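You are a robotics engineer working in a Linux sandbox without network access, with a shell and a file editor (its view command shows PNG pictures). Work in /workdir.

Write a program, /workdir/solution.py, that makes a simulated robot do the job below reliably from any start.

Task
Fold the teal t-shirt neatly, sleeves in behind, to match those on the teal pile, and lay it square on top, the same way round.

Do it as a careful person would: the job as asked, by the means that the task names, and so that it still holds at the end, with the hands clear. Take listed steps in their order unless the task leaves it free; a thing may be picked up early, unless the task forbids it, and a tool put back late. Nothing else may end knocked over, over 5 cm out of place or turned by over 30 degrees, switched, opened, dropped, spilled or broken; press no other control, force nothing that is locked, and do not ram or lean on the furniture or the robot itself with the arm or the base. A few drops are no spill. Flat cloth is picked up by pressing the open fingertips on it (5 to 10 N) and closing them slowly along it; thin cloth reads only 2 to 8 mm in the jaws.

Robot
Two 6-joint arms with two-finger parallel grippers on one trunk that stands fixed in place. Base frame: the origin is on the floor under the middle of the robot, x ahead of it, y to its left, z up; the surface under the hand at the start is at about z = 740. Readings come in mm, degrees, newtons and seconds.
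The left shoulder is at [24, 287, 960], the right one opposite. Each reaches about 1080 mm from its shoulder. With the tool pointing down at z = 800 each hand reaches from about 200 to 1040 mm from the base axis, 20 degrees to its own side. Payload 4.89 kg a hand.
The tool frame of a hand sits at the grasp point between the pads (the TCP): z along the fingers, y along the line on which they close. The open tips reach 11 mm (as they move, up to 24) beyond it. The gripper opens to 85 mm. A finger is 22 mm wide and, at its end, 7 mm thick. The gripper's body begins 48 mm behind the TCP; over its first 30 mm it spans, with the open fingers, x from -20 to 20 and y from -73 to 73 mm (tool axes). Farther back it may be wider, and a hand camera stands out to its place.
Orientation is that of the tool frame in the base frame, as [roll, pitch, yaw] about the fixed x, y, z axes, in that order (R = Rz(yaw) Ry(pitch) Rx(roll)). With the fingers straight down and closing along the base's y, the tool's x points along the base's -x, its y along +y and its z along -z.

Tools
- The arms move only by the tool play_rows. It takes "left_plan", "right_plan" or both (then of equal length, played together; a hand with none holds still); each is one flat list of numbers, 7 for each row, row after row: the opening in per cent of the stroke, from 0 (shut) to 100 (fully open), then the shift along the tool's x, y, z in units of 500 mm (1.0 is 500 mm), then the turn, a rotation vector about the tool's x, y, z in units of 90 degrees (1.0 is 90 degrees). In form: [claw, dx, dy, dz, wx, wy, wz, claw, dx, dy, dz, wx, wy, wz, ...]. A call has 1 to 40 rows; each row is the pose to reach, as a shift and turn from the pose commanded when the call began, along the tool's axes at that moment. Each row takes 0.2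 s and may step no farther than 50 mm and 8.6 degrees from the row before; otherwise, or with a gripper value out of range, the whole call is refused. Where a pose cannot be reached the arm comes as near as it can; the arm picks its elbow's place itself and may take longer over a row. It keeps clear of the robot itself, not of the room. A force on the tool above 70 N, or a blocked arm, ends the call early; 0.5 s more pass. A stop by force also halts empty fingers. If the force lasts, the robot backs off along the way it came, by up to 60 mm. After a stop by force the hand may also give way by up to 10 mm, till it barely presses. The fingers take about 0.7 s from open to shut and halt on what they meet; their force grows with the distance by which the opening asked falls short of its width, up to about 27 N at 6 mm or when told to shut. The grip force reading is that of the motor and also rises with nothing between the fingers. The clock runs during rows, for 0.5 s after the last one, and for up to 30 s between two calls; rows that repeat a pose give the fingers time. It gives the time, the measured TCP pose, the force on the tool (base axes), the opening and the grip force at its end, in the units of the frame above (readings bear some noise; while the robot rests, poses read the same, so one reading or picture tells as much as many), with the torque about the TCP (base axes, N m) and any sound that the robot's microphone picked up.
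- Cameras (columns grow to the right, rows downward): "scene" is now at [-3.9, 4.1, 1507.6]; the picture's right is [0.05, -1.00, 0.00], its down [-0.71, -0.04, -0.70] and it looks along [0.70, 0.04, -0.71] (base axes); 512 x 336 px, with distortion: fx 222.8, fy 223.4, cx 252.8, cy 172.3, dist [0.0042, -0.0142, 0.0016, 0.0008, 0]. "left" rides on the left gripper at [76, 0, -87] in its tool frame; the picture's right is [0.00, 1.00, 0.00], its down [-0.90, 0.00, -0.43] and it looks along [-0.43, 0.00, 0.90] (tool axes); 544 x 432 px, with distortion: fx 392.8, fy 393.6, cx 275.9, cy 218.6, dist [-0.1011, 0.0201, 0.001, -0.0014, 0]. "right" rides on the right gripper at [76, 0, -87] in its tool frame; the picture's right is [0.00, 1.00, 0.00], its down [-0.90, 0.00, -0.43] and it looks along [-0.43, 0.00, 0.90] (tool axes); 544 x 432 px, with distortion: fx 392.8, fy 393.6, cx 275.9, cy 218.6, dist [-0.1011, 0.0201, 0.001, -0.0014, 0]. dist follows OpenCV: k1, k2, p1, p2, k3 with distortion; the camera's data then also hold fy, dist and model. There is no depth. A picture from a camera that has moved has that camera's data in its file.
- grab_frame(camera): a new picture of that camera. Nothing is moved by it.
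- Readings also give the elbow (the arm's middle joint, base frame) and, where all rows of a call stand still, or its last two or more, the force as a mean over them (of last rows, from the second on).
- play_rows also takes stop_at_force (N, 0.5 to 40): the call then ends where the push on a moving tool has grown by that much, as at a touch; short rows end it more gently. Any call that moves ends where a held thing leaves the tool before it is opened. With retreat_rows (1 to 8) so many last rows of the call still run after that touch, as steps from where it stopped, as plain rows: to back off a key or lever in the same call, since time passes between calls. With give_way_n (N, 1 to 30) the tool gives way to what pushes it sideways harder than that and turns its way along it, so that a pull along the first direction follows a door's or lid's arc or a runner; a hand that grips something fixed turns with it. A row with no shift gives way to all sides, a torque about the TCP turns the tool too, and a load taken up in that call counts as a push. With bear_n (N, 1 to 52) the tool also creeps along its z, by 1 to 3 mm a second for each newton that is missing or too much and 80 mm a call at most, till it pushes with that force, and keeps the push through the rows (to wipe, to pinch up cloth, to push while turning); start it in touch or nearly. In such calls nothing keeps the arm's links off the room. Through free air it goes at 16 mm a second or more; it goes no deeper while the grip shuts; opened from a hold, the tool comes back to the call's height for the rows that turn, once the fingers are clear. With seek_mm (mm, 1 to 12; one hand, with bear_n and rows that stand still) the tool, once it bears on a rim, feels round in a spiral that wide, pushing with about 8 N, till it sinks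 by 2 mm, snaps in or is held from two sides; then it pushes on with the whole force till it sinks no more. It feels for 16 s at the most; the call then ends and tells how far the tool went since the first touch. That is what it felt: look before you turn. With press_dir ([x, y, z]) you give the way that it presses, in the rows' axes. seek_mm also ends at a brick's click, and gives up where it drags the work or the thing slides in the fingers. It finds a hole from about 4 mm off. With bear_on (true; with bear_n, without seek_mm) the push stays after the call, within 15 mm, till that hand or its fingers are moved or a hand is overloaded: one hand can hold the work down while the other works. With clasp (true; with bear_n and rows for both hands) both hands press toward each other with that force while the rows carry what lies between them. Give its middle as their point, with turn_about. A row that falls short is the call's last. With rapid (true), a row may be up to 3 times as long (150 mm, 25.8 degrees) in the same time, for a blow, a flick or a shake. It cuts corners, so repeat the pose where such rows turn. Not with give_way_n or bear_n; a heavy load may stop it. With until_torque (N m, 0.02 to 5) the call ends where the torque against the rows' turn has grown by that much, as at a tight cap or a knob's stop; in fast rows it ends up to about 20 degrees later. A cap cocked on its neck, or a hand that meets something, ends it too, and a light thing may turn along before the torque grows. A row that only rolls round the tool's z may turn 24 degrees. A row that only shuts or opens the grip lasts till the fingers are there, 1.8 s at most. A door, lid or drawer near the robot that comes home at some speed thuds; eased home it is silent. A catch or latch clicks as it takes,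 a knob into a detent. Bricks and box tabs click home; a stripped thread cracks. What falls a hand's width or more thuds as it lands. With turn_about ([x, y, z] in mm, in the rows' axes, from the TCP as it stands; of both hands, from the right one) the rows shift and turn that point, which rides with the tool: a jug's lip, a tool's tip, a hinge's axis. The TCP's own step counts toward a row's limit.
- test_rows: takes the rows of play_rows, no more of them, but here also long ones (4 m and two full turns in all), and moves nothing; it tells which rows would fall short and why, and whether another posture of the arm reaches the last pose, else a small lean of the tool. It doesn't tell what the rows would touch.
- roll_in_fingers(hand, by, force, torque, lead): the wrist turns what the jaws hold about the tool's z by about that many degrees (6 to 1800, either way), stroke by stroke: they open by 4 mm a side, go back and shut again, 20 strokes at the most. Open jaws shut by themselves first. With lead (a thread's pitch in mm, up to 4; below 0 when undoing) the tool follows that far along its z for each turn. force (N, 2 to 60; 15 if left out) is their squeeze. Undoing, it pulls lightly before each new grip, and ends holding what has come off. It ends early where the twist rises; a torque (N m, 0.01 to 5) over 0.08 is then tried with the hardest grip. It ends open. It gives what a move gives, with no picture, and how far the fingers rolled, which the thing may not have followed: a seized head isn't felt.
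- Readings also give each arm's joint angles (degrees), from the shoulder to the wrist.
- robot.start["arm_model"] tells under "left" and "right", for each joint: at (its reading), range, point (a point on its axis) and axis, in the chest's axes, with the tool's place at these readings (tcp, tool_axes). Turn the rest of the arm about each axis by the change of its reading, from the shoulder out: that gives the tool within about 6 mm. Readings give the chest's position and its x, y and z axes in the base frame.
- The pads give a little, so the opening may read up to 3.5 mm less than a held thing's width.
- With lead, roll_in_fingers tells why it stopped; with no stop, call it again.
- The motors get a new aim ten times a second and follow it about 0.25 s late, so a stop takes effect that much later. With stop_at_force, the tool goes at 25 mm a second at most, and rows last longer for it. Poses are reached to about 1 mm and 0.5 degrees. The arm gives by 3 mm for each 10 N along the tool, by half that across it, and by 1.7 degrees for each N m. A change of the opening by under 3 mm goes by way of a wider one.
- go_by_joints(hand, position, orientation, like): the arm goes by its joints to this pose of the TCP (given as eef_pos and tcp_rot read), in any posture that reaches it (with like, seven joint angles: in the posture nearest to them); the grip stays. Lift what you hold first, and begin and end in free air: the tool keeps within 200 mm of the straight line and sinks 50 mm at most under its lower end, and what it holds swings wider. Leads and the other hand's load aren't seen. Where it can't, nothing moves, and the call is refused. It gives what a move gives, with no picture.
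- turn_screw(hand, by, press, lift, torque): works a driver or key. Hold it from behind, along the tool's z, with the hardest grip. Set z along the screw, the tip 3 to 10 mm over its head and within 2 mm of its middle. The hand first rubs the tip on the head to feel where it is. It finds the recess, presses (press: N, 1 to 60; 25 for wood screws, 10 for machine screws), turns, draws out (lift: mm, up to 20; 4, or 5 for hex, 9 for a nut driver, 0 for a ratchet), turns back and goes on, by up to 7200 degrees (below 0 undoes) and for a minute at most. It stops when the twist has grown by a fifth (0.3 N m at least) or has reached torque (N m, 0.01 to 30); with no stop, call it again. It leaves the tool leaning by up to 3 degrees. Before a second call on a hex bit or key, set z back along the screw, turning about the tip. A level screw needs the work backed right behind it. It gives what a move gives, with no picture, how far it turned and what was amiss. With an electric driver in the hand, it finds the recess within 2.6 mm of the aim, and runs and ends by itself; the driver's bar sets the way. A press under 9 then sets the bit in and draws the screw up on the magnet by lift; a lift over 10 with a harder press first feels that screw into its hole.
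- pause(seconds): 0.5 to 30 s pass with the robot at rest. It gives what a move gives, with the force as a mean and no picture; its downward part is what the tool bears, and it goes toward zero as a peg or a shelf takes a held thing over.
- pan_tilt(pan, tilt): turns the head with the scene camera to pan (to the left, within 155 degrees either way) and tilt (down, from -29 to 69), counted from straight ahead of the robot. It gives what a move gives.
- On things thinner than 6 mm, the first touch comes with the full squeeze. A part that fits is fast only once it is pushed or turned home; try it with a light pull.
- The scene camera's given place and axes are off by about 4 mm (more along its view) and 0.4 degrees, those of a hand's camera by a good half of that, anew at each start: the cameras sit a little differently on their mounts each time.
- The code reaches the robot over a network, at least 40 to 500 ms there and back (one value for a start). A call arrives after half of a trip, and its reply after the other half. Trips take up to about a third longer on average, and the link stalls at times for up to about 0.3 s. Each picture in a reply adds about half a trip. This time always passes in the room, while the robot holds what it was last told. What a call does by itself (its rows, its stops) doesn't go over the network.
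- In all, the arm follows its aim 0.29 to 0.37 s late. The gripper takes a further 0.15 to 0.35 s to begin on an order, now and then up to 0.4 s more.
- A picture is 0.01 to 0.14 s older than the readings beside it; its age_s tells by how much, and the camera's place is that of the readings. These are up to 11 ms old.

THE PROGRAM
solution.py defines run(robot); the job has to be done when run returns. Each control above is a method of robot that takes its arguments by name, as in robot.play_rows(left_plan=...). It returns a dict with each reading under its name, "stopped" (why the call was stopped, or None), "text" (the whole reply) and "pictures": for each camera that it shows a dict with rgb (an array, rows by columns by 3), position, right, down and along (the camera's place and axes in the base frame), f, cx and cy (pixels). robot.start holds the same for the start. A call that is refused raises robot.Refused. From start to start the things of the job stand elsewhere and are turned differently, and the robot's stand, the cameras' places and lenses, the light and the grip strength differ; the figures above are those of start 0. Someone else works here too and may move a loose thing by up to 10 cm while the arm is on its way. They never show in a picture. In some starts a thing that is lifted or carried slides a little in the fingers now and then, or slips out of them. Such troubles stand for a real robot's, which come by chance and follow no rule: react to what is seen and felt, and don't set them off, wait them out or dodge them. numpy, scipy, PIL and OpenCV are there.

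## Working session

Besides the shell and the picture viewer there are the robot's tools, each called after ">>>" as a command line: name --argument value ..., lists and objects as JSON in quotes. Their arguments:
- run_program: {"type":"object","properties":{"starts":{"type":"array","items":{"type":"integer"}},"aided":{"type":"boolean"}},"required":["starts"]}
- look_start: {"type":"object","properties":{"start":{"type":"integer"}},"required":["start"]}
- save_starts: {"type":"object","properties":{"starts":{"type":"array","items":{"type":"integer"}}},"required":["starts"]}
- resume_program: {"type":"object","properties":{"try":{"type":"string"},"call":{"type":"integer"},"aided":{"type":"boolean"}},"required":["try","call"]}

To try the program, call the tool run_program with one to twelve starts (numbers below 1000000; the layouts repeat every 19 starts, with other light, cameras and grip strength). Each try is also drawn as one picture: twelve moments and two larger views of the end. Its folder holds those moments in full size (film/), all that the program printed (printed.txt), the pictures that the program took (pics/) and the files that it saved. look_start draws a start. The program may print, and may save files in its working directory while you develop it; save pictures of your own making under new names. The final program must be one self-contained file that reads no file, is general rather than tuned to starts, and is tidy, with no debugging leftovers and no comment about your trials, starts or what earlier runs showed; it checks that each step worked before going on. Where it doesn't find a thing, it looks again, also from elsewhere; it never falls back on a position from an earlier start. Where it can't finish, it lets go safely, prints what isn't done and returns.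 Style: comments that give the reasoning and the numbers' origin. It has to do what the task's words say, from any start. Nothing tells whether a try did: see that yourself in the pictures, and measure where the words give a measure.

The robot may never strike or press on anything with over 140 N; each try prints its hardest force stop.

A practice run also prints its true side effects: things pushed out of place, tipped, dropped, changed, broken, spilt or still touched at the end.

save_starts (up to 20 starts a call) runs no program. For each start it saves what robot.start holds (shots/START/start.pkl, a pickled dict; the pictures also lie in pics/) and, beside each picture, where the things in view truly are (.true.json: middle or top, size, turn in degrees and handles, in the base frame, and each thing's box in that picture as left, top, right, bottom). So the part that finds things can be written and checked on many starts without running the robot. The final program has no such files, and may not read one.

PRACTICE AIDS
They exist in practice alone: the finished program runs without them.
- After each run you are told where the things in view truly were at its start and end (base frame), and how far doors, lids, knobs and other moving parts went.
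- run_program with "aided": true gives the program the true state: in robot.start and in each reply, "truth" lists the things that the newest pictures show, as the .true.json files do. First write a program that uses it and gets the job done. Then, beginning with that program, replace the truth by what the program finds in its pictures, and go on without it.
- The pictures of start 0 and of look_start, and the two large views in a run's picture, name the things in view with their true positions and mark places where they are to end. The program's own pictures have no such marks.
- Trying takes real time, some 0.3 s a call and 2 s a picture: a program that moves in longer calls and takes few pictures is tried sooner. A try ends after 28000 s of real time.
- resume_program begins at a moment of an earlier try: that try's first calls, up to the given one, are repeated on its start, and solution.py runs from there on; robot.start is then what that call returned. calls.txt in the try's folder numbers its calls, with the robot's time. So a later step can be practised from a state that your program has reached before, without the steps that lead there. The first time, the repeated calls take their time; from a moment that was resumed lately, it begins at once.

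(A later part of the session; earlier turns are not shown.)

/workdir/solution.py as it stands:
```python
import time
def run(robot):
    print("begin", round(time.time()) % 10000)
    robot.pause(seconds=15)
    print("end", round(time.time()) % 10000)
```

```bash
cd /workdir && cat src/job.py
```

```text
PILE_TOP = 779.0
PILE_HALF = np.array([186.0, 143.0])
EDGE = 585.0
WIDE = 278.0
HIGH = 1360.0
STATION = np.array([795.0, -262.0])


class Hold:
    """Both hands holding the cloth on one line, which is moved and turned as a whole."""

    def __init__(self, arms):
        left, right = arms.tip("left"), arms.tip("right")
        self.mid = (left + right) / 2
        self.half = np.linalg.norm((left - right)[:2]) / 2
        self.line = heading(left - right)
        self.yaw = {h: arms.pose(h)[3] for h in HANDS}

    def tips(self, mid, line):
        return {h: np.asarray(mid, float) + [*(SIDE[h] * self.half * along(line)), 0] for h in HANDS}

    def turned(self, hand, tip, line):
        out = bearing(hand, tip)
        return float(np.clip(self.yaw[hand] + wrap(line - self.line), out - 135, out + 135))

    def farthest(self, x, y, z):
        while x > 600 and any(carry_pose(h, t, self.turned(h, t, 90)) is None for h, t in self.tips([x, y, z], 90).items()):
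            x -= 8
        return x

    def at(self, mid, line=90.0):
        tips = self.tips(mid, line)
        yaw = {h: self.turned(h, t, line) for h, t in tips.items()}
        best = {h: nearest_pose(h, t, yaw[h]) for h, t in tips.items()}
        inner, gap = min(HANDS, key=lambda h: tips[h][0]), gap_of(best)
        for least, skew in sorted(itertools.product((0, 12, 24, 36), (0, 12, 24, 36)), key=sum)[1:]:
            if gap > 50:
                break
            poses = {h: carry_pose(h, t, yaw[h], least * (h == inner), skew) for h, t in tips.items()}
            poses = {h: best[h] if p is None else p for h, p in poses.items()}
            if gap_of(poses) > gap:
                best, gap = poses, gap_of(poses)
        return best

    def way(self, start, end, count=4, lines=(90.0, 90.0)):
        start, end = np.asarray(start, float), np.asarray(end, float)
        return [self.at(start + t * (end - start), lines[0] + t * wrap(lines[1] - lines[0]))
                for t in np.linspace(0, 1, count + 1)[1:]]


class Job:
    def __init__(self, robot):
        self.arms = Arms(robot)
        self.pile = self.home = None
        self.held = []
        self.smooth_side = 1.0
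        self.k = START()

    # ------------------------------------------------------------ looking
    def look_poses(self, y):
        return {"left": nearest_pose("left", [670, max(y + 190, 60), 1240], 0),
                "right": nearest_pose("right", [650, min(y - 190, -20), 1240], 0)}

    def over(self, xy):
        """Look poses with the right hand's camera over this place."""
        return {"left": nearest_pose("left", [670, 240, 1240], 0),
                "right": nearest_pose("right", [xy[0] - 130, xy[1] + 20, 1240], 0)}

    def survey(self, cameras=("left", "right", "scene"), height=TABLE + 8, tag="look"):
        """A top view, and the loose shirt in it."""
        pics = [self.arms.picture(camera) for camera in cameras]
        self.view, cloth, _ = from_above(pics, height)
        LOG.keep(tag, pics); LOG.true()
        u, v = np.moveaxis(self.pile.of(GRID), -1, 0)
        cloth &= (GRID[..., 0] > EDGE - 15) & ~((np.abs(u) < 235) & (v < 158))
        found = blobs(cloth, 25000)
        if not found:
            LOG.image("none", self.view)
            raise Setback("the shirt is not in view")
        return found[0]

    def find_pile(self, guess, height=PILE_TOP, tag="pile"):
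        """Look at the pile from above, and from beside that if it does not show."""
        for shift in ((0, 0), (0, 90), (-70, 30), (70, 30)):
            self.arms.plan().grip(85).to(self.over(np.add(guess, shift))).play()
            pic = self.arms.picture("right")
            self.view, self.cloth, _ = from_above([pic], height)
            pile = find_pile(self.view, self.cloth, np.linalg.norm(GRID - guess, axis=-1) < 240)
            LOG.keep(tag, [pic]); LOG.say("pile", pile and (pile.origin, round(pile.yaw, 1))); LOG.true()
            if pile:
                LOG.image(tag, self.view, [], [pile.at(np.array([186, 186, -186, -186]), np.array([143, -143, -143, 143]))])
                return pile
            LOG.image(tag, self.view)
            if tag != "pile": return None
        raise Setback("the pile is not in view")

    def hanging(self, tag):
        """What the head camera sees below the hands: length, width at half of it, and whether the print shows."""
        pic = self.arms.picture("scene")
        left, right = self.arms.tip("left"), self.arms.tip("right")
        over, down = np.meshgrid(np.arange(-500, 500, 4.0), np.arange(-40, 860, 4.0))
        points = (left + right) / 2 + over[..., None] * unit(right - left) - down[..., None] * [0, 0, 1]
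        u, v = project(pic, points)
        view = cv2.remap(pic["rgb"], u, v, cv2.INTER_LINEAR)
        cloth = cv2.remap(pic["teal"].astype("u1"), u, v, cv2.INTER_NEAREST) > 0
        cloth &= (np.abs(over) < np.linalg.norm(left - right) / 2 + 60) & (points[..., 2] > TABLE - 10)
        LOG.image(tag, view); LOG.keep(tag, (pic, left, right)); LOG.true()
        found = blobs(cloth, 5000)
        if not found:
            raise Setback("nothing hangs from the hands")
        length = down[found[0]].max()
        width = 4.0 * found[0][np.argmin(np.abs(down[:, 0] - length / 2))].sum()
        score = print_scores(view, found[0], 4.0).max()
        LOG.say("  hang", length, width, round(score, 2))
        return length, width, score > 0.08

    # ------------------------------------------------------------ gripping
    def grips(self, points, closing, opening, floor=TABLE, slack=90, turn=0.0):
        """Poses for pinching at these points that keep the arms apart, or None."""
        options = [[(cost, hand, pose) for cost, pose in
                    pinch_poses(hand, points[hand], closing[hand], opening, floor, slack, turn)[:8]] for hand in points]
        for choice in sorted(itertools.product(*options), key=lambda c: sum(o[0] for o in c)):
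            poses = {hand: pose for _, hand, pose in choice}
            if all(gap_of({h: backed(poses[h], by) if h in poses else self.arms.pose(h) for h in HANDS}) > 22
                   for by in (0, 110)):
                return poses
        return None

    def pinch(self, poses, opening, press=7):
        arms = self.arms
        if poses is None:
            raise Setback("no way to reach the cloth")
        LOG.say("pinch", poses)
        arms.plan(poses).grip(opening).to({h: backed(p, 110) for h, p in poses.items()}).back(-60).back(-34, step=14).play()
        plan = arms.plan(poses).wait(4)
        if self.k % 3 == 0:
            still = dict(plan.at)
            for n, width in enumerate([*np.linspace(opening, 0, 12)[1:], 0, 0, 0]):
                plan.grip(width).to({h: p + [*(1.2 * (1 - n % 2) * axes(p)[:, 0]), 0, 0, 0] for h, p in still.items()})
        else:
            for width in np.linspace(opening, 0, 7)[1:]:
                plan.grip(width).wait(1)
        plan.wait(1).play(bear_n=press)
        LOG.say("  shut", [(arms.tip(h), arms.width(h), arms.grip_force(h)) for h in poses])
        for _ in range(2):
            weak = [h for h in poses if arms.grip_force(h) < 14 and arms.width(h) > 1]
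            if weak:
                plan = arms.plan(weak)
                for hand in weak:
                    plan.grip(arms.width(hand) + 3.5, [hand])
                plan.wait(1).grip(0).wait(1).play(bear_n=press - 2)
                LOG.say("  again", [(h, arms.width(h), arms.grip_force(h)) for h in weak])
        self.check(poses)

    def check(self, hands=HANDS):
        for hand in hands:
            if self.arms.width(hand) < 0.7:
                raise Setback("the %s hand holds no cloth" % hand)

    def let_go(self, poses):
        LOG.say("  let go", [(self.arms.tip(h), self.arms.width(h), self.arms.grip_force(h)) for h in HANDS])
        self.held = [self.arms.tip(h)[:2] for h in HANDS]
        self.arms.plan().grip(42).wait(1).back(70, step=25).grip(85).back(50).to(poses).play()

    def lift(self, hold, goal, line, first=130, step=46.0):
        """Lift what both hands hold straight up, then carry it to `goal` while its line turns."""
        up = np.array([*hold.mid[:2], TABLE + first])
        way = hold.way(up, goal, 2 + int(abs(wrap(line - hold.line)) // 15), (hold.line, line))
        self.arms.plan().to(hold.at(up, hold.line), *way, step=step, ease=2).play()
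        self.check()

    def hang_up(self, goal, most, first=130):
        """Lift what both hands hold, turn it to face the robot and draw it taut."""
        arms, hold = self.arms, Hold(self.arms)
        hold.half *= 0.95
        self.lift(hold, goal, 90.0, first)
        plan = arms.plan()
        plan.to({h: p + [0, SIDE[h] * (most - hold.half), 0, 0, 0, 0] for h, p in plan.at.items()}).play(stop_at_force=3)
        hold = Hold(arms)
        LOG.say("  taut", round(2 * hold.half), [(arms.force(h), arms.width(h), arms.grip_force(h)) for h in HANDS])
        self.check()
        hold.half -= 4
        return hold

    def lay(self, hold, y, start, end, length, height=35.0):
        """Let the hanging cloth down so that it lands at x = start and is drawn out to x = end."""
        top = [hold.farthest(start, y, TABLE + length + 10), y, TABLE + length + 10]
        self.arms.plan().to(hold.at(top), ease=2).to(*hold.way(top, [end, y, TABLE + height]), ease=2).play()

    def put_down(self):
        """After a setback: bring whatever is still held back onto the table and let go."""
        arms = self.arms
        held = [h for h in HANDS if arms.opening[h] == 0 and arms.width(h) >= 0.7]
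        if len(held) == 2:
            hold = Hold(arms)
            self.lift(hold, [800, 230, HIGH], 90.0, max(hold.mid[2] - TABLE, 210))
            self.lay(hold, 230, 1000, 630, 450)
        elif held:
            hand, other = held[0], OTHER[held[0]]
            yaw, tip = float(np.clip(arms.pose(hand)[3], -90, 90)), arms.tip(hand)
            arms.plan([other]).grip(85).back(60).to({other: nearest_pose(other, [520, 480 * SIDE[other], 1150], 0)}).play()
            way = [[*tip[:2], max(tip[2], 1000)], [760, 20, HIGH], [760, 480 if hand == "left" else 300, TABLE + 50]]
            arms.plan([hand]).to(*({hand: nearest_pose(hand, p, yaw)} for p in way), ease=2).play()
        self.let_go(self.look_poses(150))

    # ------------------------------------------------------------ opening the shirt out
    def two_points(self, mask, ends):
        tips = [tip_near(mask, end, 21) for end in ends]
        tips.sort(key=lambda t: -t[0][1])
        for first, second in (tips, tips[::-1]):
            points = {"left": first[0], "right": second[0]}
            turn = wrap(90 - heading(first[0] - second[0]))
            closing = {"left": heading(first[1]) + 90, "right": heading(second[1]) + 90}
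            poses = self.grips(points, closing, 50, turn=turn) if abs(turn) < 125 else None
            if poses:
                return poses
        return None

    def choices(self, mask):
        """Pairs of places to lift the shirt by, the most promising first."""
        rim, pair = outline(mask), hem_pair(mask, self.held)
        if pair:
            yield "hem", pair
        for corner in corners(mask):
            if corner["run"] > 170 and not near_any(corner["at"], self.held):
                for point in self.held:
                    if np.linalg.norm(point - corner["at"]) > 480:
                        yield "corner", (corner["at"], rim[np.argmin(np.linalg.norm(rim - point, axis=1))])
                yield "corner", (corner["at"], rim[np.argmax(np.linalg.norm(rim - corner["at"], axis=1))])
        long = np.linalg.eigh(np.cov(GRID[mask].T))[1][:, 1]
        for turn in (0, 20, -20, 45, -45, 70, -70, 90):
            reach = rim @ along(heading(long) + turn)
            ends = rim[reach > reach.max() - 12].mean(0), rim[reach < reach.min() + 12].mean(0)
            if not all(near_any(end, self.held) for end in ends):
                yield "ends", ends

    def open_out(self, mask):
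        poses = None
        for kind, ends in self.choices(mask):
            poses = self.two_points(mask, ends)
            if poses:
                break
        LOG.image(kind, self.view, [tip_of(p) for p in (poses or {}).values()], [outline(mask)])
        self.pinch(poses, 50)
        hold = self.hang_up([820, 0, HIGH + 20] if kind == "hem" else [820, 200, HIGH], 430)
        length, width, _ = self.hanging("hang")
        if 380 < 2 * hold.half < 500 and length > 570 and width > 370:
            self.by_the_side(hold)
        else:
            self.lay(hold, 200, 1000, 630, length)
            self.let_go(self.look_poses(200))

    def by_the_side(self, hold):
        """From the hang by the hem: lay the shoulders down, take one of them, and lay the shirt print up."""
        arms = self.arms
        self.lay(hold, 0, 925, 370, 645, height=90)
        self.check(["left"])
        arms.plan(["right"]).grip(60).wait(1).grip(85).back(100).to({"right": nearest_pose("right", [650, -20, 1240], 0)}).play()
        rim = outline(self.survey(("right", "scene"), tag="shoulder"))
        rim = rim[(rim[:, 0] > rim[:, 0].max() - 110) & (rim[:, 1] < arms.tip("left")[1] + 5)]
        shoulder = rim[np.argmax(rim @ [0.7, 1])] - [22, 20]
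        while not pinch_poses("right", shoulder, 110, 50, slack=30) and shoulder[0] > EDGE + 60:
            shoulder[0] -= 12
        LOG.image("shoulder", self.view, [shoulder])
        self.pinch(self.grips({"right": shoulder}, {"right": 110}, 50, turn=-90), 50)
        y = max(self.pile.origin[1] + 610, 100.0)
        hold = self.hang_up([820, y, HIGH], 360, first=260)
        _, _, facing = self.hanging("side")
        self.smooth_side = -1.0 if facing else 1.0
        if facing:
            self.lay(hold, y, 570, 1020, 450)
        else:
            self.lay(hold, y, 1065, 615, 450)
        self.let_go(self.look_poses(y))

    # ------------------------------------------------------------ folding
    def fold_hem(self, mask, shape):
        arms, frame = self.arms, shape["frame"]
        ends = [[s * edge_from(mask, frame.at(0, v), s * frame.basis[0]) for s in (1, -1)] for v in (130, -130)]
        middles = np.mean(ends, axis=1)
        slant = np.clip(np.degrees(np.arctan((middles[0] - middles[1]) / 260)), -6, 6)
        line = Frame(frame.at(np.clip(middles.mean() - 10, -120, -100), 0), frame.yaw - slant)
        points = {}
        for hand in HANDS:
            out = SIDE[hand] * line.basis[1]
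            point = line.origin + out * (edge_from(mask, line.origin, out) - 18)
            while point[0] < EDGE + 16 or not pinch_poses(hand, point, line.yaw, 50, slack=20):
                point = point - 5 * out
            points[hand] = point
        LOG.say("  hem line", ends, slant, line.origin)
        LOG.image("flat", self.view, points.values(), [outline(mask)])
        self.pinch(self.grips(points, dict.fromkeys(HANDS, line.yaw), 50, slack=20), 50)
        hold = Hold(arms)
        hold.half += 4
        x, y = 950 - hold.half, -50.0
        self.lift(hold, [x, y, TABLE + 410], 0.0, first=390, step=36)
        LOG.image("fold1", arms.picture("scene")["rgb"]); LOG.true()
        top = [x, y, TABLE + 345]
        plan = arms.plan().to(hold.at(top, 0), step=24, ease=1)
        plan.to(*hold.way(top, [x, y + 335, TABLE + 28], 4, (0, 0)), step=32, ease=2).play()
        self.check()
        self.let_go(self.over(self.pile.origin))

    def fold_sides(self, mask, shape):
        arms, pile, frame, side = self.arms, self.pile, shape["frame"], self.smooth_side
        v = side * (WIDE / 2 - 2)
        shoulder = np.clip(edge_from(mask, frame.at(0, v), frame.basis[0]), 195, 220)
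        u = {"left": 17 - edge_from(mask, frame.at(0, v), -frame.basis[0]), "right": shoulder - 42}
        points = {h: frame.at(u[h], v) for h in HANDS}
        LOG.image("half", self.view, points.values(), [outline(mask)])
        self.pinch(self.grips(points, dict.fromkeys(HANDS, frame.yaw + 90), 44, slack=20, turn=90), 44)
        hold, line = Hold(arms), pile.yaw + 180
        hold.half += 3
        mid = -4 - (shape["top"] - shape["fold"]) / 2 + (u["left"] + u["right"]) / 2

        def place(across, height):
            return np.array([*pile.at(mid, -side * across), PILE_TOP + height])
        turn_at = place(WIDE / 2 + 15, 256)
        if side > 0:
            way = [place(-290, 490), place(-30, 440), turn_at]
        else:
            way = [place(60, 540), place(-96, 520), place(-96, 500), turn_at]
        self.lift(hold, way[0], line, first=470, step=36)
        LOG.image("fold2", arms.picture("scene")["rgb"]); LOG.true()
        stations = [s for a, b in zip(way, way[1:]) for s in hold.way(a, b, 3, (line, line))]
        plan = arms.plan().to(*stations, step=28, ease=2).wait(1)
        plan.to(*hold.way(turn_at, place(15 - WIDE / 2, 30), 3, (line, line)), step=28, ease=2).play()
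        LOG.image("laid", arms.picture("scene")["rgb"])
        self.check()
        self.let_go(self.over(pile.origin))

    # ------------------------------------------------------------ the pile
    def drag(self, shift, top, press=12):
        """Press on the middle of the pile and slide it."""
        pose = np.array([*self.pile.origin, top + tip_depth(85) + 5, self.pile.yaw + 90, 0, 0])
        plan = self.arms.plan(["right"])
        plan.to({"right": backed(pose, 90)}).back(-90, step=24, ease=1).play()
        plan = self.arms.plan(["right"]).wait(5)
        plan.to({"right": pose + [*shift, 0, 0, 0, 0]}, step=18, ease=2).wait(2).play(bear_n=press)
        LOG.say("  dragged", self.arms.tip("right"), self.arms.force("right"))
        self.arms.plan(["right"]).back(90, step=24).play()

    def push(self, shift):
        pile = self.pile
        local = pile.basis @ shift
        pose = np.array([*pile.at(149 * local[0] / local[1], 149), 752, pile.yaw + 90, *(-35 * pile.basis[1])])
        pose = backed(pose, 11)
        start = pose + [*(-30 * unit(shift)), 0, 0, 0, 0]
        self.arms.plan(["right"]).to({"right": backed(start, 150)}).back(-100).back(-50, step=14).play()
        plan = self.arms.plan(["right"]).to({"right": pose + [*shift, 0, 0, 0, 0]}, step=14, ease=3).wait(1)
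        plan.play()
        LOG.say("  pushed", self.arms.tip("right"), self.arms.force("right"))
        self.arms.plan(["right"]).back(130, step=30).play()

    def slide_pile(self, goal, within):
        for _ in range(3):
            shift = goal - self.pile.origin
            if np.linalg.norm(shift) < within:
                return
            self.drag(shift * (1 + 4 / np.linalg.norm(shift)), PILE_TOP)
            self.pile = self.find_pile(goal)
        raise Setback("the pile does not slide")

    # ------------------------------------------------------------ the whole job
    def attempt(self):
        self.slide_pile(self.home.origin, 40)
        while True:
            mask = self.survey()
            shape = long_shape(self.view, mask)
            LOG.say("shape", shape and {k: (round(float(v), 2) if k != "frame" else (v.origin, round(v.yaw))) for k, v in shape.items()})
            if (shape and abs(wrap(shape["frame"].yaw + 90)) < 25 and 600 < shape["top"] + shape["hem"] < 730
                    and 400 < shape["width"] < 500):
                break
            if self.arms.now["time"] > 200: return
            self.open_out(mask)
        self.fold_hem(mask, shape)
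        self.pile = self.home = self.find_pile(self.pile.origin)
        self.slide_pile(STATION, 15)
        self.arms.plan().to(self.look_poses(140)).play()
        mask = self.survey(height=TABLE + 12)
        shape = short_shape(self.view, mask, -90)
        LOG.say("half", shape and {k: (round(float(v), 2) if k != "frame" else (v.origin, round(v.yaw))) for k, v in shape.items()})
        if not shape:
            LOG.image("bad", self.view)
            return
        self.fold_sides(mask, shape)
        self.find_pile(self.pile.origin, PILE_TOP + 12, "stack")
        shift = self.home.origin - self.pile.origin
        if self.k % 2:
            self.drag(shift * (1 + 4 / np.linalg.norm(shift)), PILE_TOP + 12, 16)
        else:
            self.push(shift)
        self.find_pile(self.home.origin, PILE_TOP + 12, "final")
        LOG.image("end", self.arms.picture("scene")["rgb"])


def main(robot):
    job = Job(robot)
    job.arms.note(robot.pan_tilt(pan=0, tilt=38))
    job.pile = job.home = job.find_pile(np.array([820.0, -500.0]))
    job.arms.plan().to(job.look_poses(-60)).play()
    while job.arms.now["time"] < 200:
        try:
            job.attempt()
            break
        except Setback as why:
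            LOG.say("SETBACK", why)
            job.put_down()
    print("t", round(job.arms.now["time"]))
```

```bash
cd /workdir && ls runs/009_start24 runs/009_start24/film; cat runs/009_start24/log.txt | cut -c1-260; cat w/sheet.py w/raw.py w/dry.py
```

```text
runs/009_start24:
calls.txt
d003_pile.pkl
d007_look.pkl
d012_hang.pkl
d017_look.pkl
d022_hang.pkl
d027_look.pkl
d033_hang.pkl
d037_shoulder.pkl
d042_side.pkl
d047_look.pkl
d056_pile.pkl
d061_pile.pkl
d065_look.pkl
d074_stack.pkl
d079_final.pkl
film
film.png
log.txt
pics
printed.txt
replies.txt
solution.py
v01_pile.png
v02_ends.png
v03_hang.png
v04_corner.png
v05_hang.png
v06_hem.png
v07_hang.png
v08_shoulder.png
v09_side.png
v10_flat.png
v11_fold1.png
v12_pile.png
v13_pile.png
v14_half.png
v15_fold2.png
v16_laid.png
v17_stack.png
v18_final.png
v19_end.png

runs/009_start24/film:
00_0s.png
01_16s.png
02_30s.png
03_54s.png
04_64s.png
05_82s.png
06_101s.png
07_115s.png
08_135s.png
09_172s.png
10_198s.png
11_208s.png
[1 t=1 r=1]    true pile ([799.0, -488.0, 769.0], -90.0)
[1 t=1 r=1]    true pile ([817.0, -496.0, 749.0], -92.0)
[3 t=4 r=6] pile (array([ 797., -489.]), 0.0)
[3 t=4 r=6]    true [[675.0, -111.0, 742.0], [697.0, -167.0, 742.0], [916.0, -54.0, 786.0], [767.0, -50.0, 767.0]] neck [890.0, 144.0, 767.0] open 0.24 top 817.0 box [[904.0, 216.0, 760.0], [684.0, -182.0, 758.0], [809.0, -251.0, 742.0], [946.0, 188.0, 752.0]]
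[7 t=7 r=13]    true [[675.0, -111.0, 742.0], [697.0, -167.0, 742.0], [916.0, -54.0, 786.0], [767.0, -50.0, 767.0]] neck [890.0, 144.0, 767.0] open 0.24 top 817.0 box [[904.0, 216.0, 760.0], [684.0, -182.0, 758.0], [809.0, -251.0, 742.0], [946.0, 188.0, 752.0]
[7 t=7 r=13] shape None
[7 t=7 r=13] pinch {'left': array([ 918.5,  201.7,  760.2, -108.1,    0. ,    0. ]), 'right': array([ 779.3, -231. ,  760.2,   75.9,    0. ,    0. ])}
[9 t=16 r=267]   shut [(array([918.8, 201.1, 747.1]), 7.3, 14.6), (array([ 779.6, -232.7,  748.6]), 5.3, 23.0)]
[11 t=24 r=593] stopped: stopped in row 2 (right hand): the force on the tool changed by as much as was asked; the commanded pose now l
[11 t=24 r=593]   taut 546 [(array([-0.3, -2.4, -1.1]), 6.4, 13.3), (array([-0.2,  2.8, -1.1]), 4.7, 23.0)]
[12 t=24 r=598]    true [[846.0, -33.0, 1079.0], [841.0, -23.0, 1250.0], [775.0, 419.0, 1074.0], [786.0, 473.0, 1062.0]] neck [798.0, 432.0, 1345.0] open 0.13 top 1388.0 box [[824.0, 488.0, 1359.0], [735.0, 493.0, 1311.0], [823.0, -99.0, 1351.0], [849.0, -87.0
[12 t=24 r=598]   hang 320.0 588.0 0.0
[13 t=30 r=815]   let go [(array([629.1, 470.1, 776.1]), 6.4, 13.7), (array([631. , -66.4, 772.8]), 4.6, 22.6)]
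[17 t=34 r=900]    true [[901.0, -38.0, 744.0], [716.0, -33.0, 759.0], [838.0, 441.0, 741.0], [876.0, 501.0, 741.0]] neck [592.0, 429.0, 749.0] open 0.47 top 800.0 box [[901.0, 504.0, 743.0], [576.0, 505.0, 734.0], [610.0, -87.0, 748.0], [901.0, -38.0, 744.0]]
[17 t=34 r=900] shape None
[17 t=34 r=900] pinch {'left': array([593.6, 485.5, 760.2,  98.1,   0. ,  -0. ]), 'right': array([873.9, -26.1, 760.2, -34.7,   0. ,  -0. ])}
[19 t=44 r=1048]   shut [(array([585.1, 485.8, 746.2]), 6.8, 16.5), (array([873.6, -24.1, 746.5]), 4.0, 23.0)]
[21 t=54 r=1332] stopped: stopped in row 3 (right hand): the force on the tool changed by as much as was asked; the commanded pose now l
[21 t=54 r=1332]   taut 761 [(array([-0.9, -2.8, -1.3]), 5.1, 22.6), (array([ 0.2,  2.5, -0.4]), 4.0, 22.9)]
[22 t=54 r=1337]    true [[827.0, -214.0, 1364.0], [816.0, 53.0, 985.0], [851.0, 546.0, 1118.0], [860.0, 249.0, 1068.0]] neck [826.0, 530.0, 1330.0] open 0.14 top 1388.0 box [[826.0, 600.0, 1365.0], [820.0, 598.0, 1372.0], [818.0, -208.0, 1363.0], [827.0, -214
[22 t=54 r=1337]   hang 364.0 620.0 0.0
[23 t=59 r=1516]   let go [(array([631. , 579.2, 773.7]), 4.8, 22.7), (array([ 627.7, -177.1,  774. ]), 4.0, 22.7)]
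[27 t=64 r=1572]    true [[624.0, -212.0, 748.0], [950.0, 38.0, 742.0], [849.0, 545.0, 741.0], [912.0, 237.0, 745.0]] neck [653.0, 503.0, 746.0] open 0.58 top 761.0 box [[872.0, 536.0, 742.0], [574.0, 551.0, 740.0], [615.0, -207.0, 756.0], [970.0, 39.0, 752.0]
[27 t=64 r=1572] shape None
[27 t=64 r=1572] pinch {'left': array([949.8,  43.6, 762.4, -19.6,  15.1,  -5.4]), 'right': array([ 623. , -190.2,  760.2, -106.6,    0. ,    0. ])}
[29 t=73 r=1712]   shut [(array([954.2,  43.2, 748.5]), 4.7, 22.7), (array([ 622.7, -188.9,  744.1]), 4.7, 6.8)]
[30 t=75 r=1765]   again [('right', 3.5, 22.3)]
[32 t=82 r=1977] stopped: stopped in row 2 (left hand): the force on the tool changed by as much as was asked; the commanded pose now li
[32 t=82 r=1977]   taut 445 [(array([-0.2, -2.4, -1.6]), 4.7, 23.0), (array([ 0.3,  3.9, -0.3]), 3.5, 22.8)]
[33 t=82 r=1981]    true [[828.0, -246.0, 1393.0], [826.0, 216.0, 1369.0], [851.0, 199.0, 838.0], [791.0, -224.0, 851.0]] neck [772.0, 18.0, 742.0] open 0.11 top 1398.0 box [[809.0, 257.0, 826.0], [749.0, -254.0, 855.0], [828.0, -246.0, 1393.0], [840.0, 263.0,
[33 t=82 r=1981]   hang 644.0 440.0 0.39
[37 t=92 r=2288]    true [[389.0, 58.0, 434.0], [367.0, 218.0, 823.0], [830.0, 222.0, 769.0], [653.0, -183.0, 741.0]] neck [864.0, -2.0, 742.0] open 0.58 top 848.0 box [[842.0, 279.0, 757.0], [350.0, 223.0, 820.0], [567.0, -216.0, 741.0], [813.0, -148.0, 746.0
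[37 t=92 r=2288] pinch {'right': array([845.7, 202.6, 763. ,  20. ,  26.3,   9.6])}
[39 t=101 r=2500]   shut [(array([853.6, 205.1, 752.6]), 4.2, 23.1)]
[41 t=109 r=2746] stopped: stopped in row 2 (left hand): the force on the tool changed by as much as was asked; the commanded pose now li
[41 t=109 r=2746]   taut 563 [(array([-0.4, -3.6, -0.3]), 4.6, 22.6), (array([ 0.2,  2.3, -0.6]), 4.0, 22.6)]
[42 t=109 r=2753]    true [[735.0, 308.0, 951.0], [823.0, 406.0, 1352.0], [830.0, -154.0, 1349.0], [809.0, -64.0, 811.0]] neck [839.0, -194.0, 1161.0] open 0.11 top 1372.0 box [[836.0, 409.0, 1346.0], [743.0, 359.0, 933.0], [827.0, -195.0, 1062.0], [874.0, -17
[42 t=109 r=2753]   hang 572.0 600.0 0.0
[43 t=115 r=2927]   let go [(array([613.1, 402.6, 776. ]), 4.6, 22.5), (array([ 611.7, -156.7,  775.9]), 4.0, 23.2)]
[47 t=120 r=3024]    true [[946.0, 329.0, 742.0], [567.0, 401.0, 723.0], [603.0, -90.0, 763.0], [896.0, -44.0, 741.0]] neck [770.0, -203.0, 742.0] open 0.71 top 788.0 box [[963.0, 386.0, 746.0], [555.0, 420.0, 727.0], [591.0, -169.0, 748.0], [997.0, -134.0, 74
[47 t=120 r=3024] shape {'frame': (array([770.4,  30.7]), 272), 'top': 235.92, 'hem': 379.0, 'left': 229.44, 'right': -183.87, 'width': 413.31, 'rough': 6.07, 'taper': 0.08}
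[47 t=120 r=3024]   hem line [[212.0, -358.0], [226.0, -390.0]] 1.9825238610843805 [767.3 130.6]
[47 t=120 r=3024] pinch {'left': array([984.8, 129.8, 762.7,  -0.2,  20. ,  -0.1]), 'right': array([603.3, 131.3, 760.2,  -0.2,   0. ,  -0. ])}
[49 t=129 r=3158]   shut [(array([993.1, 128.2, 749.2]), 3.6, 22.9), (array([599.5, 134.1, 748.9]), 6.3, 11.4)]
[50 t=130 r=3206]   again [('right', 4.9, 23.0)]
[51 t=135 r=3330]    true pile ([1367.0, -26.0, 1189.0], 42.0)
[52 t=135 r=3334]    true [[946.0, -18.0, 817.0], [520.0, 17.0, 860.0], [595.0, -85.0, 926.0], [982.0, -29.0, 935.0]] neck [730.0, -44.0, 817.0] open 0.11 top 1163.0 box [[529.0, 39.0, 856.0], [569.0, -94.0, 1070.0], [997.0, -100.0, 922.0], [985.0, -3.0, 946.0
[53 t=140 r=3485]   let go [(array([947.8, 286.3, 768.6]), 3.0, 22.9), (array([549. , 285.4, 767.9]), 4.7, 22.7)]
[56 t=147 r=3592] pile (array([ 797., -489.]), 0.0)
[56 t=147 r=3592]    true [[919.0, -20.0, 749.0], [596.0, 52.0, 651.0], [550.0, 147.0, 542.0], [982.0, 120.0, 741.0]] neck [705.0, -19.0, 742.0] open 0.42 top 772.0 box [[967.0, 295.0, 753.0], [552.0, 322.0, 705.0], [578.0, -9.0, 737.0], [932.0, -22.0, 747.0]]
[57 t=151 r=3598]    true pile ([799.0, -488.0, 769.0], -90.0)
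[58 t=156 r=3612]    true pile ([799.0, -260.0, 767.0], -90.0)
[58 t=156 r=3612]    true pile ([816.0, -268.0, 749.0], -92.0)
[58 t=156 r=3612]   dragged [ 796.1 -261.4  765.9] [ 0.4 -7.3 11.7]
[59 t=158 r=3615]    true pile ([799.0, -259.0, 769.0], -90.0)
[59 t=158 r=3615]    true pile ([816.0, -267.0, 749.0], -92.0)
[61 t=161 r=3621] pile (array([ 797., -261.]), -0.0)
[61 t=161 r=3621]    true [[919.0, -20.0, 749.0], [596.0, 52.0, 651.0], [550.0, 147.0, 542.0], [982.0, 120.0, 741.0]] neck [705.0, -19.0, 742.0] open 0.42 top 772.0 box [[967.0, 295.0, 753.0], [552.0, 322.0, 705.0], [578.0, -9.0, 737.0], [932.0, -22.0, 747.0]]
[65 t=163 r=3627]    true [[919.0, -20.0, 749.0], [596.0, 52.0, 651.0], [550.0, 147.0, 542.0], [982.0, 120.0, 741.0]] neck [705.0, -19.0, 742.0] open 0.42 top 772.0 box [[967.0, 295.0, 753.0], [552.0, 322.0, 705.0], [578.0, -9.0, 737.0], [932.0, -22.0, 747.0]]
[65 t=163 r=3627] half {'frame': (array([720.2, 211.7]), -92), 'top': 239.0, 'fold': 105.96, 'rough': 2.97, 'width': 389.0}
[65 t=163 r=3627] pinch {'left': array([860.3, 294.6, 761.1, -92.1,  -0. ,  -0. ]), 'right': array([850.7,  31. , 761.9, -92.1,   0.1,   4. ])}
[67 t=172 r=3789]   shut [(array([859.5, 294.4, 748.6]), 6.7, 14.3), (array([848.8,  37.8, 749.1]), 7.4, 19.7)]
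[69 t=178 r=3978]    true [[964.0, 30.0, 1197.0], [938.0, 21.0, 899.0], [844.0, -15.0, 797.0], [844.0, 59.0, 1080.0]] neck [958.0, -12.0, 1159.0] open 0.08 top 1293.0 box [[653.0, 73.0, 1178.0], [669.0, -20.0, 959.0], [974.0, -46.0, 1086.0], [967.0, 42.0, 1203
[71 t=187 r=4203]   let go [(array([ 638.6, -136.8,  810.4]), 4.8, 22.8), (array([ 900.4, -136.5,  809.1]), 5.6, 15.3)]
[74 t=192 r=4255] pile (array([ 796.7, -254.4]), -0.4)
[74 t=192 r=4255]    true [[954.0, -207.0, 791.0], [909.0, -271.0, 781.0], [813.0, -200.0, 780.0], [829.0, -311.0, 799.0]] neck [957.0, -262.0, 783.0] open 0.26 top 854.0 box [[959.0, -124.0, 788.0], [631.0, -124.0, 812.0], [652.0, -372.0, 789.0], [941.0, -396
[76 t=203 r=4425]    true pile ([827.0, -434.0, 749.0], -91.0)
[76 t=203 r=4425]    true pile ([802.0, -480.0, 769.0], -90.0)
[76 t=203 r=4425]   pushed [ 799.2 -338.2  754.5] [-1.4 12.3 22.4]
[79 t=208 r=4441] pile (array([ 799.8, -479.4]), -1.9)
[79 t=208 r=4441]    true [[955.0, -432.0, 791.0], [910.0, -495.0, 781.0], [814.0, -425.0, 780.0], [831.0, -536.0, 799.0]] neck [958.0, -487.0, 782.0] open 0.27 top 854.0 box [[960.0, -349.0, 788.0], [632.0, -348.0, 811.0], [653.0, -597.0, 789.0], [943.0, -621
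[80 t=208 r=4443] end
import sys,glob,cv2,numpy as np,re
run=sys.argv[1]; ks=[int(k) for k in sys.argv[2].split(',')]; pat=sys.argv[3] if len(sys.argv)>3 else '.'; H=int(sys.argv[4]) if len(sys.argv)>4 else 200
rows=[]
for k in ks:
    ims=[]
    for f in sorted(glob.glob(f'/workdir/runs/{run}_start{k}/v*.png')):
        n=f.split('/')[-1]
        if not re.search(pat,n): continue
        im=cv2.imread(f)
        if im.shape[:2]==(360,740):
            if 'stack' in n: im=im[125:315,420:590]
            elif re.search('pile|final',n): im=im[100:320,470:720]
            elif 'half' in n: im=im[100:340,250:450]
            elif 'flat' in n: im=im[90:330,190:520]
            else: im=im[50:330,130:560]
        elif im.shape[:2]==(336,512) and re.search('fold|laid',n): im=im[30:260,150:420]
        im=cv2.resize(im,None,fx=H/im.shape[0],fy=H/im.shape[0],interpolation=cv2.INTER_AREA if H<im.shape[0] else cv2.INTER_CUBIC)
        im=cv2.convertScaleAbs(im[:H],alpha=1.2)
        cv2.putText(im,f'{k} {n[1:-4]}',(2,12),0,.45,(255,255,255),1); ims.append(im)
    if ims: rows.append(np.hstack(ims))
per=int(sys.argv[5]) if len(sys.argv)>5 else 1
if per>1:
    W=max(r.shape[1] for r in rows); rows=[np.pad(r,((0,0),(0,W-r.shape[1]+4),(0,0))) for r in rows]
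    rows=[np.hstack(rows[i:i+per]) for i in range(0,len(rows),per)]
W=max(r.shape[1] for r in rows)
cv2.imwrite('/workdir/w/a.png',np.vstack([np.pad(r,((0,2),(0,W-r.shape[1]),(0,0))) for r in rows]))
import sys,glob,pickle,cv2,numpy as np
run=sys.argv[1]; tag=sys.argv[3]; per=int(sys.argv[4]) if len(sys.argv)>4 else 4; ims=[]
for k in sys.argv[2].split(','):
    for f in sorted(glob.glob(f'/workdir/runs/{run}_start{k}/d*_{tag}.pkl'))[-1:]:
        p,t=pickle.load(open(f,'rb')); im=p[0]['rgb'][::-1,::-1,::-1][60:,130:430]
        im=cv2.convertScaleAbs(im,alpha=1.35); cv2.putText(im,f"{k} top {t['top_z'] if t else ''}",(2,14),0,.5,(255,255,255),1); ims.append(im)
while len(ims)%per: ims.append(ims[0]*0)
cv2.imwrite('/workdir/w/a.png',np.vstack([np.hstack(ims[i:i+per]) for i in range(0,len(ims),per)]))
"""Dry run with stored and synthetic top views."""
import sys,os,pickle,time,glob,numpy as np,cv2
sys.path.insert(0,'/workdir/w'); from fake import Fake
k=int(sys.argv[1]); os.makedirs(f'/tmp/dry_start{k}',exist_ok=True); os.chdir(f'/tmp/dry_start{k}'); os.system('rm -f *')
exec(open('/workdir/solution.py').read())
L=lambda s,n: pickle.load(open(f'/workdir/runs/007_start{s}/d{n}.pkl','rb'))[0]
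def real(s,n,dx=0):
    v,c,_=from_above(L(s,n),748); sh=int(-dx/CELL); return np.roll(v,sh,0),np.roll(c,sh,0)
def synth(poly,o,yaw):
    f=Frame(o,yaw); v=np.zeros((*GRID.shape[:2],3),'u1'); v[:]=(170,120,70)
    P=np.array(poly,float); P=np.vstack([P,P[::-1]*[1,-1]])
    cv2.fillPoly(v,[to_cell(f.at(P[:,0],P[:,1])).astype('i4')],(45,100,90)); cv2.circle(v,tuple(int(q) for q in to_cell(f.origin)),30,(210,200,170),3)
    return v,hues(v)[0]>0.05
half=[(235,77),(185,225),(-112,225)]
views=[real(15,'005_look'),real(15,'016_look'),real(15,'026_look'),real(15,'035_shoulder'),real(15,'045_look',12+8*(k%3)),synth(half,(745,180),-90+4*(k%3-1))]
hangs=[(350,500,False),(430,300,False),(645,450,True),(570,600,k%4>1)]
pics=dict(zip(('left','right','scene'),L(15,'005_look')))
home=[(891,-483),(815,-584),(861,-474)][k%3]; pyaw=[3,-1,-4][k%3]
def survey(self,cameras=None,height=0,tag=''):
    self.view,cloth=views.pop(0)
    u,v=np.moveaxis(self.pile.of(GRID),-1,0); cloth=cloth&(GRID[...,0]>570)&~((abs(u)<235)&(v<158))&(GRID[...,1]>-310)
    return blobs(cloth,25000)[0]
def fp(self,guess,height=0,tag=''):
    self.arms.plan().grip(85).to(self.over(guess)).play()
    return Frame(home if self.pile is None else guess,pyaw)
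Job.survey=survey; Job.hanging=lambda s,t: hangs.pop(0); Job.find_pile=fp
op=Arms.play
def play(self,rows,**o):
    n=len(next(iter(rows.values()))); worst=[1e9,0,0,1e9,1e9,0]
    for i in range(n if 'stop_at_force' not in o else 1):
        P={h:rows[h][i][0] if h in rows else self.pose(h) for h in HANDS}; A={h:Arm(h,p) for h,p in P.items()}
        B={h:a.balls() for h,a in A.items()}
        worst=[min(worst[0],gap_between(*B.values())),max(worst[1],*(a.span for a in A.values())),max(worst[2],*(abs(a.roll) for a in A.values())),min(worst[3],*((b[:,2]-b[:,3]).min() for b in B.values())),
               min(worst[4],(B['right'][B['right'][:,0]>300][:,1]-B['right'][B['right'][:,0]>300][:,3]).min()-home[1]),max(worst[5],*(np.hypot(*p[4:]) for p in P.values()))]
        if os.environ.get('V') and LOG.calls>=int(os.environ['V']): LOG.say('      ',*[f'{tip_of(p).round()} {p[3:].round()}' for p in P.values()],round(gap_between(*B.values())))
    LOG.say('   !!' if worst[0]<40 or worst[1]>803 or worst[2]>150 or worst[4]<-195 else '     ',n,'gap/span/roll/low/wall/lean',np.array(worst).round())
    if 'stop_at_force' in o:
        d=np.linalg.norm(self.tip('left')-self.tip('right')); tgt=[530,610,445,580][4-len(hangs)]
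        rows={h:[(self.pose(h)+np.r_[unit(r[-1][0][:3]-self.pose(h)[:3])*min(45,(tgt-d)/2),0,0,0],0)] for h,r in rows.items()}; o={}
    return op(self,rows,**o)
Arms.play=play
r=Fake(lambda c,s:pics[c]); r.s['left_grasp_force']=r.s['right_grasp_force']=25
t=time.time(); run(r); print('cpu',round(time.time()-t,1))
```

View /workdir/start0/pics/000_scene.png

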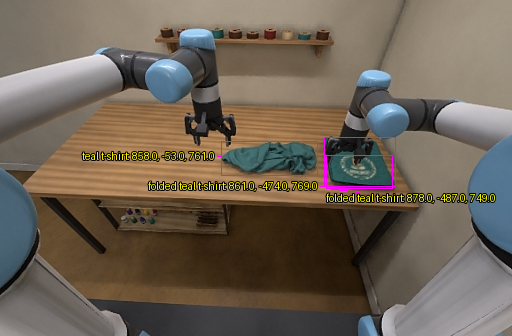

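```bash
cd /workdir && for k in 24 25 26 27 28 29 30 31 32 33 34 35; do echo $k $(ls runs/009_start$k | grep -c '^v') $(grep -E '^\[.*half \{' runs/009_start$k/log.txt | cut -c1-160); done; python3 w/sheet.py 009 24,25,27,30 'flat|fold1|half|fold2|laid|stack' 210
```

```text
24 19 [65 t=163 r=3627] half {'frame': (array([720.2, 211.7]), -92), 'top': 239.0, 'fold': 105.96, 'rough': 2.97, 'width': 389.0}
25 19 [64 t=172 r=3995] half {'frame': (array([771.9, 201.7]), -91), 'top': 230.0, 'fold': 106.53, 'rough': 2.17, 'width': 404.0}
26 2
27 19 [65 t=175 r=3877] half {'frame': (array([742.6, 201.8]), -92), 'top': 230.0, 'fold': 112.93, 'rough': 4.54, 'width': 402.0}
28 2
29 19 [66 t=176 r=4440] half {'frame': (array([763. , 203.3]), -90), 'top': 230.0, 'fold': 111.31, 'rough': 6.72, 'width': 396.0}
30 19 [68 t=197 r=4104] half {'frame': (array([795. , 195.6]), -90), 'top': 230.0, 'fold': 103.61, 'rough': 2.61, 'width': 415.0}
31 19 [68 t=186 r=4466] half {'frame': (array([759.7, 207.6]), -93), 'top': 243.0, 'fold': 106.69, 'rough': 2.67, 'width': 412.0}
32 2
33 21 [88 t=224 r=4751] half {'frame': (array([750.1, 183.3]), -91), 'top': 224.0, 'fold': 129.1, 'rough': 2.64, 'width': 404.0}
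34 13
35 6
```

View /workdir/w/a.png

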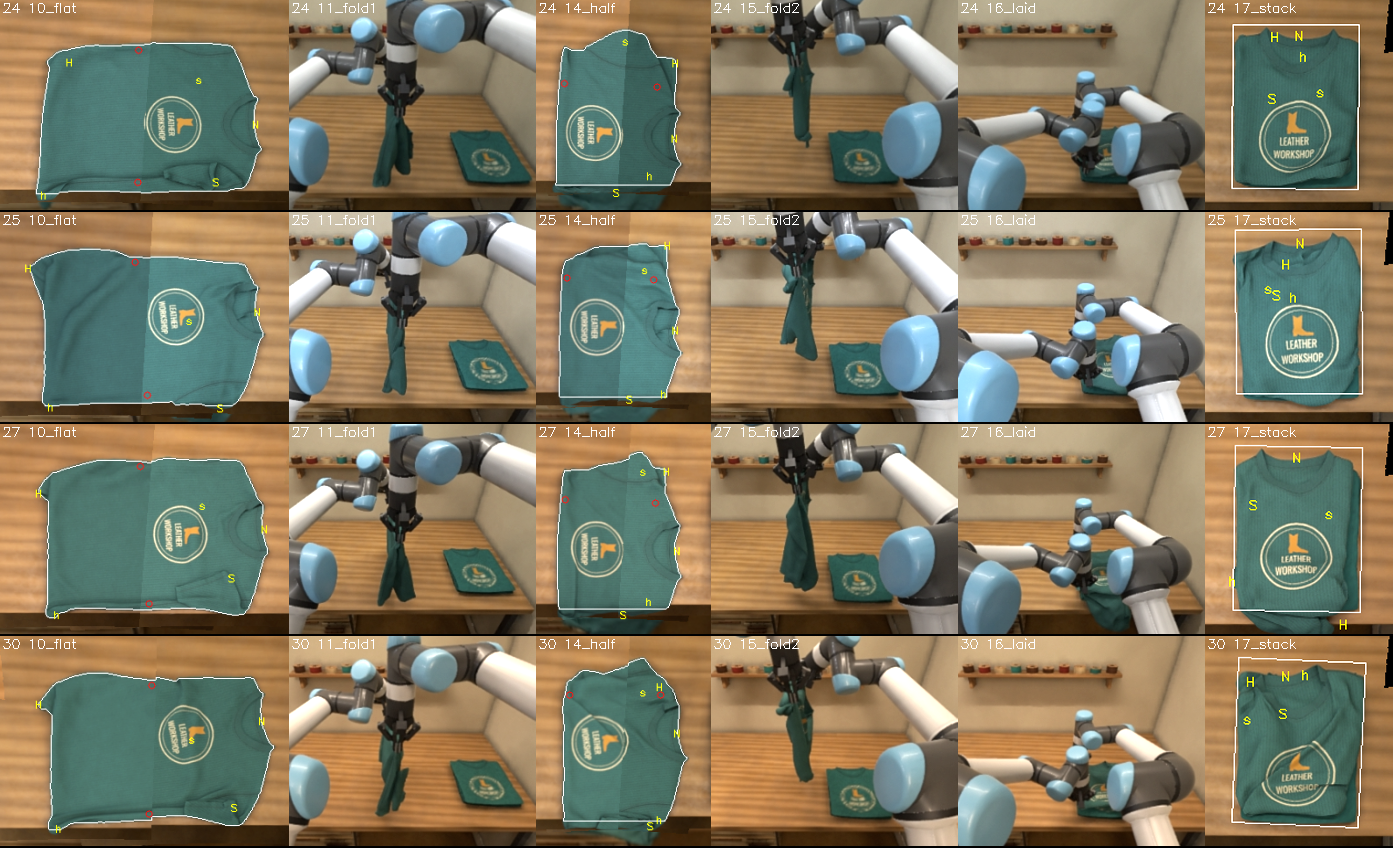

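```bash
cd /workdir && ls runs | tr '\n' ' '; echo; ls w; for r in 004 005 006 007 008; do d=$(ls -d runs/${r}_* | head -1); echo $d $(ls $d | grep '^v' | sed 's/.png//' | tr '\n' ' '); done
```

```text
002_start1 003_start0 004_start1 004_start4 004_start6 004_start7 005_start0 005_start1 005_start10 005_start11 005_start2 005_start3 005_start4 005_start5 005_start6 005_start7 005_start8 005_start9 006_start0 006_start1 006_start10 006_start11 006_start2 006_start3 006_start4 006_start5 006_start6 006_start7 006_start8 006_start9 007_start12 007_start13 007_start14 007_start15 007_start16 007_start17 007_start18 007_start19 007_start20 007_start21 007_start22 007_start23 008_start0 008_start1 008_start11 008_start2 008_start3 008_start4 008_start5 008_start7 009_start24 009_start25 009_start26 009_start27 009_start28 009_start29 009_start30 009_start31 009_start32 009_start33 009_start34 009_start35 010_start24 011_start25 
a.png
all0.png
all1.png
b.png
core_old.py
dry.py
fake.py
job_007.py
k.py
raw.py
rep.py
sheet.py
sol_009.py
t.py
t2.py
tr.py
runs/004_start1
runs/005_start0 v01_heap
runs/006_start0 v01_heap v02_strip v03_hang v04_laid v05_hang v06_laid
runs/007_start12 v01_ends v02_hang v03_corner v04_hang v05_ends v06_hang v07_ends v08_hang v09_ends v10_hang v11_ends v12_hang v13_ends v14_hang
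runs/008_start0 v01_pile v02_pile v03_pile
```

```bash
cd /workdir && cat w/job_007.py | sed -n 1,400p | grep -n "def \|\"\"\"" | head -60; cat shots/0/pics/*scene*.true.json 2>/dev/null | head -60; cat w/fake.py
```

```text
10:    """Both hands holding the cloth on one line, which is moved and turned as a whole."""
12:    def __init__(self, arms):
19:    def tips(self, mid, line, half):
22:    def turned(self, hand, tip, line):
26:    def reaches(self, mid, line=90.0, most=96.0):
30:    def farthest(self, x, y, z, line=90.0):
35:    def at(self, mid, line=90.0, half=None, most=96.0):
44:    def way(self, start, end, count=4, lines=(90.0, 90.0), half=None):
51:    def __init__(self, robot):
59:    def look_poses(self, y):
63:    def survey(self, cameras=("left", "right", "scene"), height=TABLE + 8, tag="look"):
64:        """A top view, and the loose shirt in it."""
78:    def find_pile(self):
86:    def hanging(self, tag):
87:        """What the head camera sees below the hands: length, width at half of it, and whether the print shows."""
107:    def grips(self, points, closing, opening, floor=TABLE, slack=90, turn=0.0):
108:        """Poses for pinching at these points that keep the arms apart, or None."""
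118:    def pinch(self, poses, opening, press=7):
139:    def check(self, hands=HANDS):
144:    def let_go(self, y, hands=HANDS):
149:    def hang_up(self, x, y, z, most, line=90.0, slack=0.95, step=46.0, lift=130):
150:        """Lift what both hands hold, turn it to face the robot and draw it taut."""
166:    def lay(self, hold, y, start, end, length, height=35.0):
167:        """Let the hanging cloth down so that it lands at x = start and is drawn out to x = end."""
172:    def two_points(self, mask, ends):
184:    def open_out(self, mask):
211:    def by_the_side(self, hold):
212:        """From the hang by the hem: lay the shoulders down, take one of them, and lay the shirt print up."""
234:    def middle(self):
238:    def fold_sides(self, mask, shape):
259:    def fold_hem(self, mask, shape):
292:    def final_look(self, tag):
300:    def slide_diagonal(self):
313:    def slide_side(self, mask):
320:        def on_edge(u):
332:        def station(hands, t, z):
346:    def put_down(self):
347:        """After a setback: bring whatever is still held back onto the table and let go."""
364:    def step(self):
365:        """Look, and do the next thing that the shirt's state calls for. True when all is done."""
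382:def main(robot):
{"time_s": 0.0, "things": [{"name": "teal t-shirt", "centre": [858.0, -53.0, 761.0], "corners": [[866.0, 184.0, 752.0], [816.0, 191.0, 760.0], [788.0, -263.0, 758.0], [931.0, -272.0, 742.0]], "top_z": 817.0, "own_corners": [[750.0, -203.0, 742.0], [793.0, -244.0, 742.0], [943.0, -48.0, 786.0], [806.0, -109.0, 767.0]], "lies_open": 0.24, "neck": [834.0, 120.0, 767.0], "box": [221, 141, 317, 175]}, {"name": "folded teal t-shirt", "centre": [861.0, -474.0, 769.0], "size": [286.0, 372.0, 20.0], "yaw": -93.0, "tilt": 0, "foot_top_z": [760.0, 779.0], "box": [324, 137, 395, 186]}, {"name": "folded teal t-shirt", "centre": [878.0, -487.0, 749.0], "size": [286.0, 372.0, 20.0], "yaw": -96.0, "tilt": 0, "foot_top_z": [736.0, 762.0], "box": [326, 155, 392, 188]}]}"""A kinematic stand-in for the robot, to catch crashes and refused rows before spending simulator time."""
import sys, os, pickle, numpy as np
from scipy.spatial.transform import Rotation as Rot
class Fake:
    class Refused(Exception): pass
    def __init__(self, pics):
        self.start = pickle.load(open('/workdir/shots/0/start.pkl','rb')); self.s = dict(self.start); self.pics = pics; self.s['text']=''
    def rep(self, **k): return {**self.s, 'pictures': {}, **k}
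    def pan_tilt(self, pan, tilt): return self.rep()
    def pause(self, seconds): self.s['time']+=seconds; return self.rep()
    def grab_frame(self, camera): self.s['time']+=.2; return self.rep(pictures={camera: self.pics(camera, self.s)})
    def play_rows(self, **k):
        for h in ('left','right'):
            if h+'_plan' not in k: continue
            P=np.array(k[h+'_plan']).reshape(-1,7); assert 1<=len(P)<=40
            assert P[:,0].min()>=0 and P[:,0].max()<=100
            m=3 if k.get('rapid') else 1
            Q=np.vstack([np.zeros(7),P]); R=Rot.from_rotvec(Q[:,4:]*np.pi/2)
            assert np.linalg.norm(np.diff(Q[:,1:4],axis=0),axis=1).max()*500<=50*m, 'step'
            assert np.degrees((R[:-1].inv()*R[1:]).magnitude()).max()<=8.6*m, 'turn'
            R0=Rot.from_euler('xyz',self.s[h+'_tcp_rot'],degrees=True)
            i=len(P)//2 if 'stop_at_force' in k else -1
            self.s[h+'_eef_pos']=list(np.array(self.s[h+'_eef_pos'])+R0.apply(Q[i,1:4]*500))
            self.s[h+'_tcp_rot']=list((R0*R[i]).as_euler('xyz',degrees=True)); self.s[h+'_gripper_width']=max(4,P[-1,0]*.85)
        self.s['time']+=.2*len(P)+.8
        return self.rep()
```

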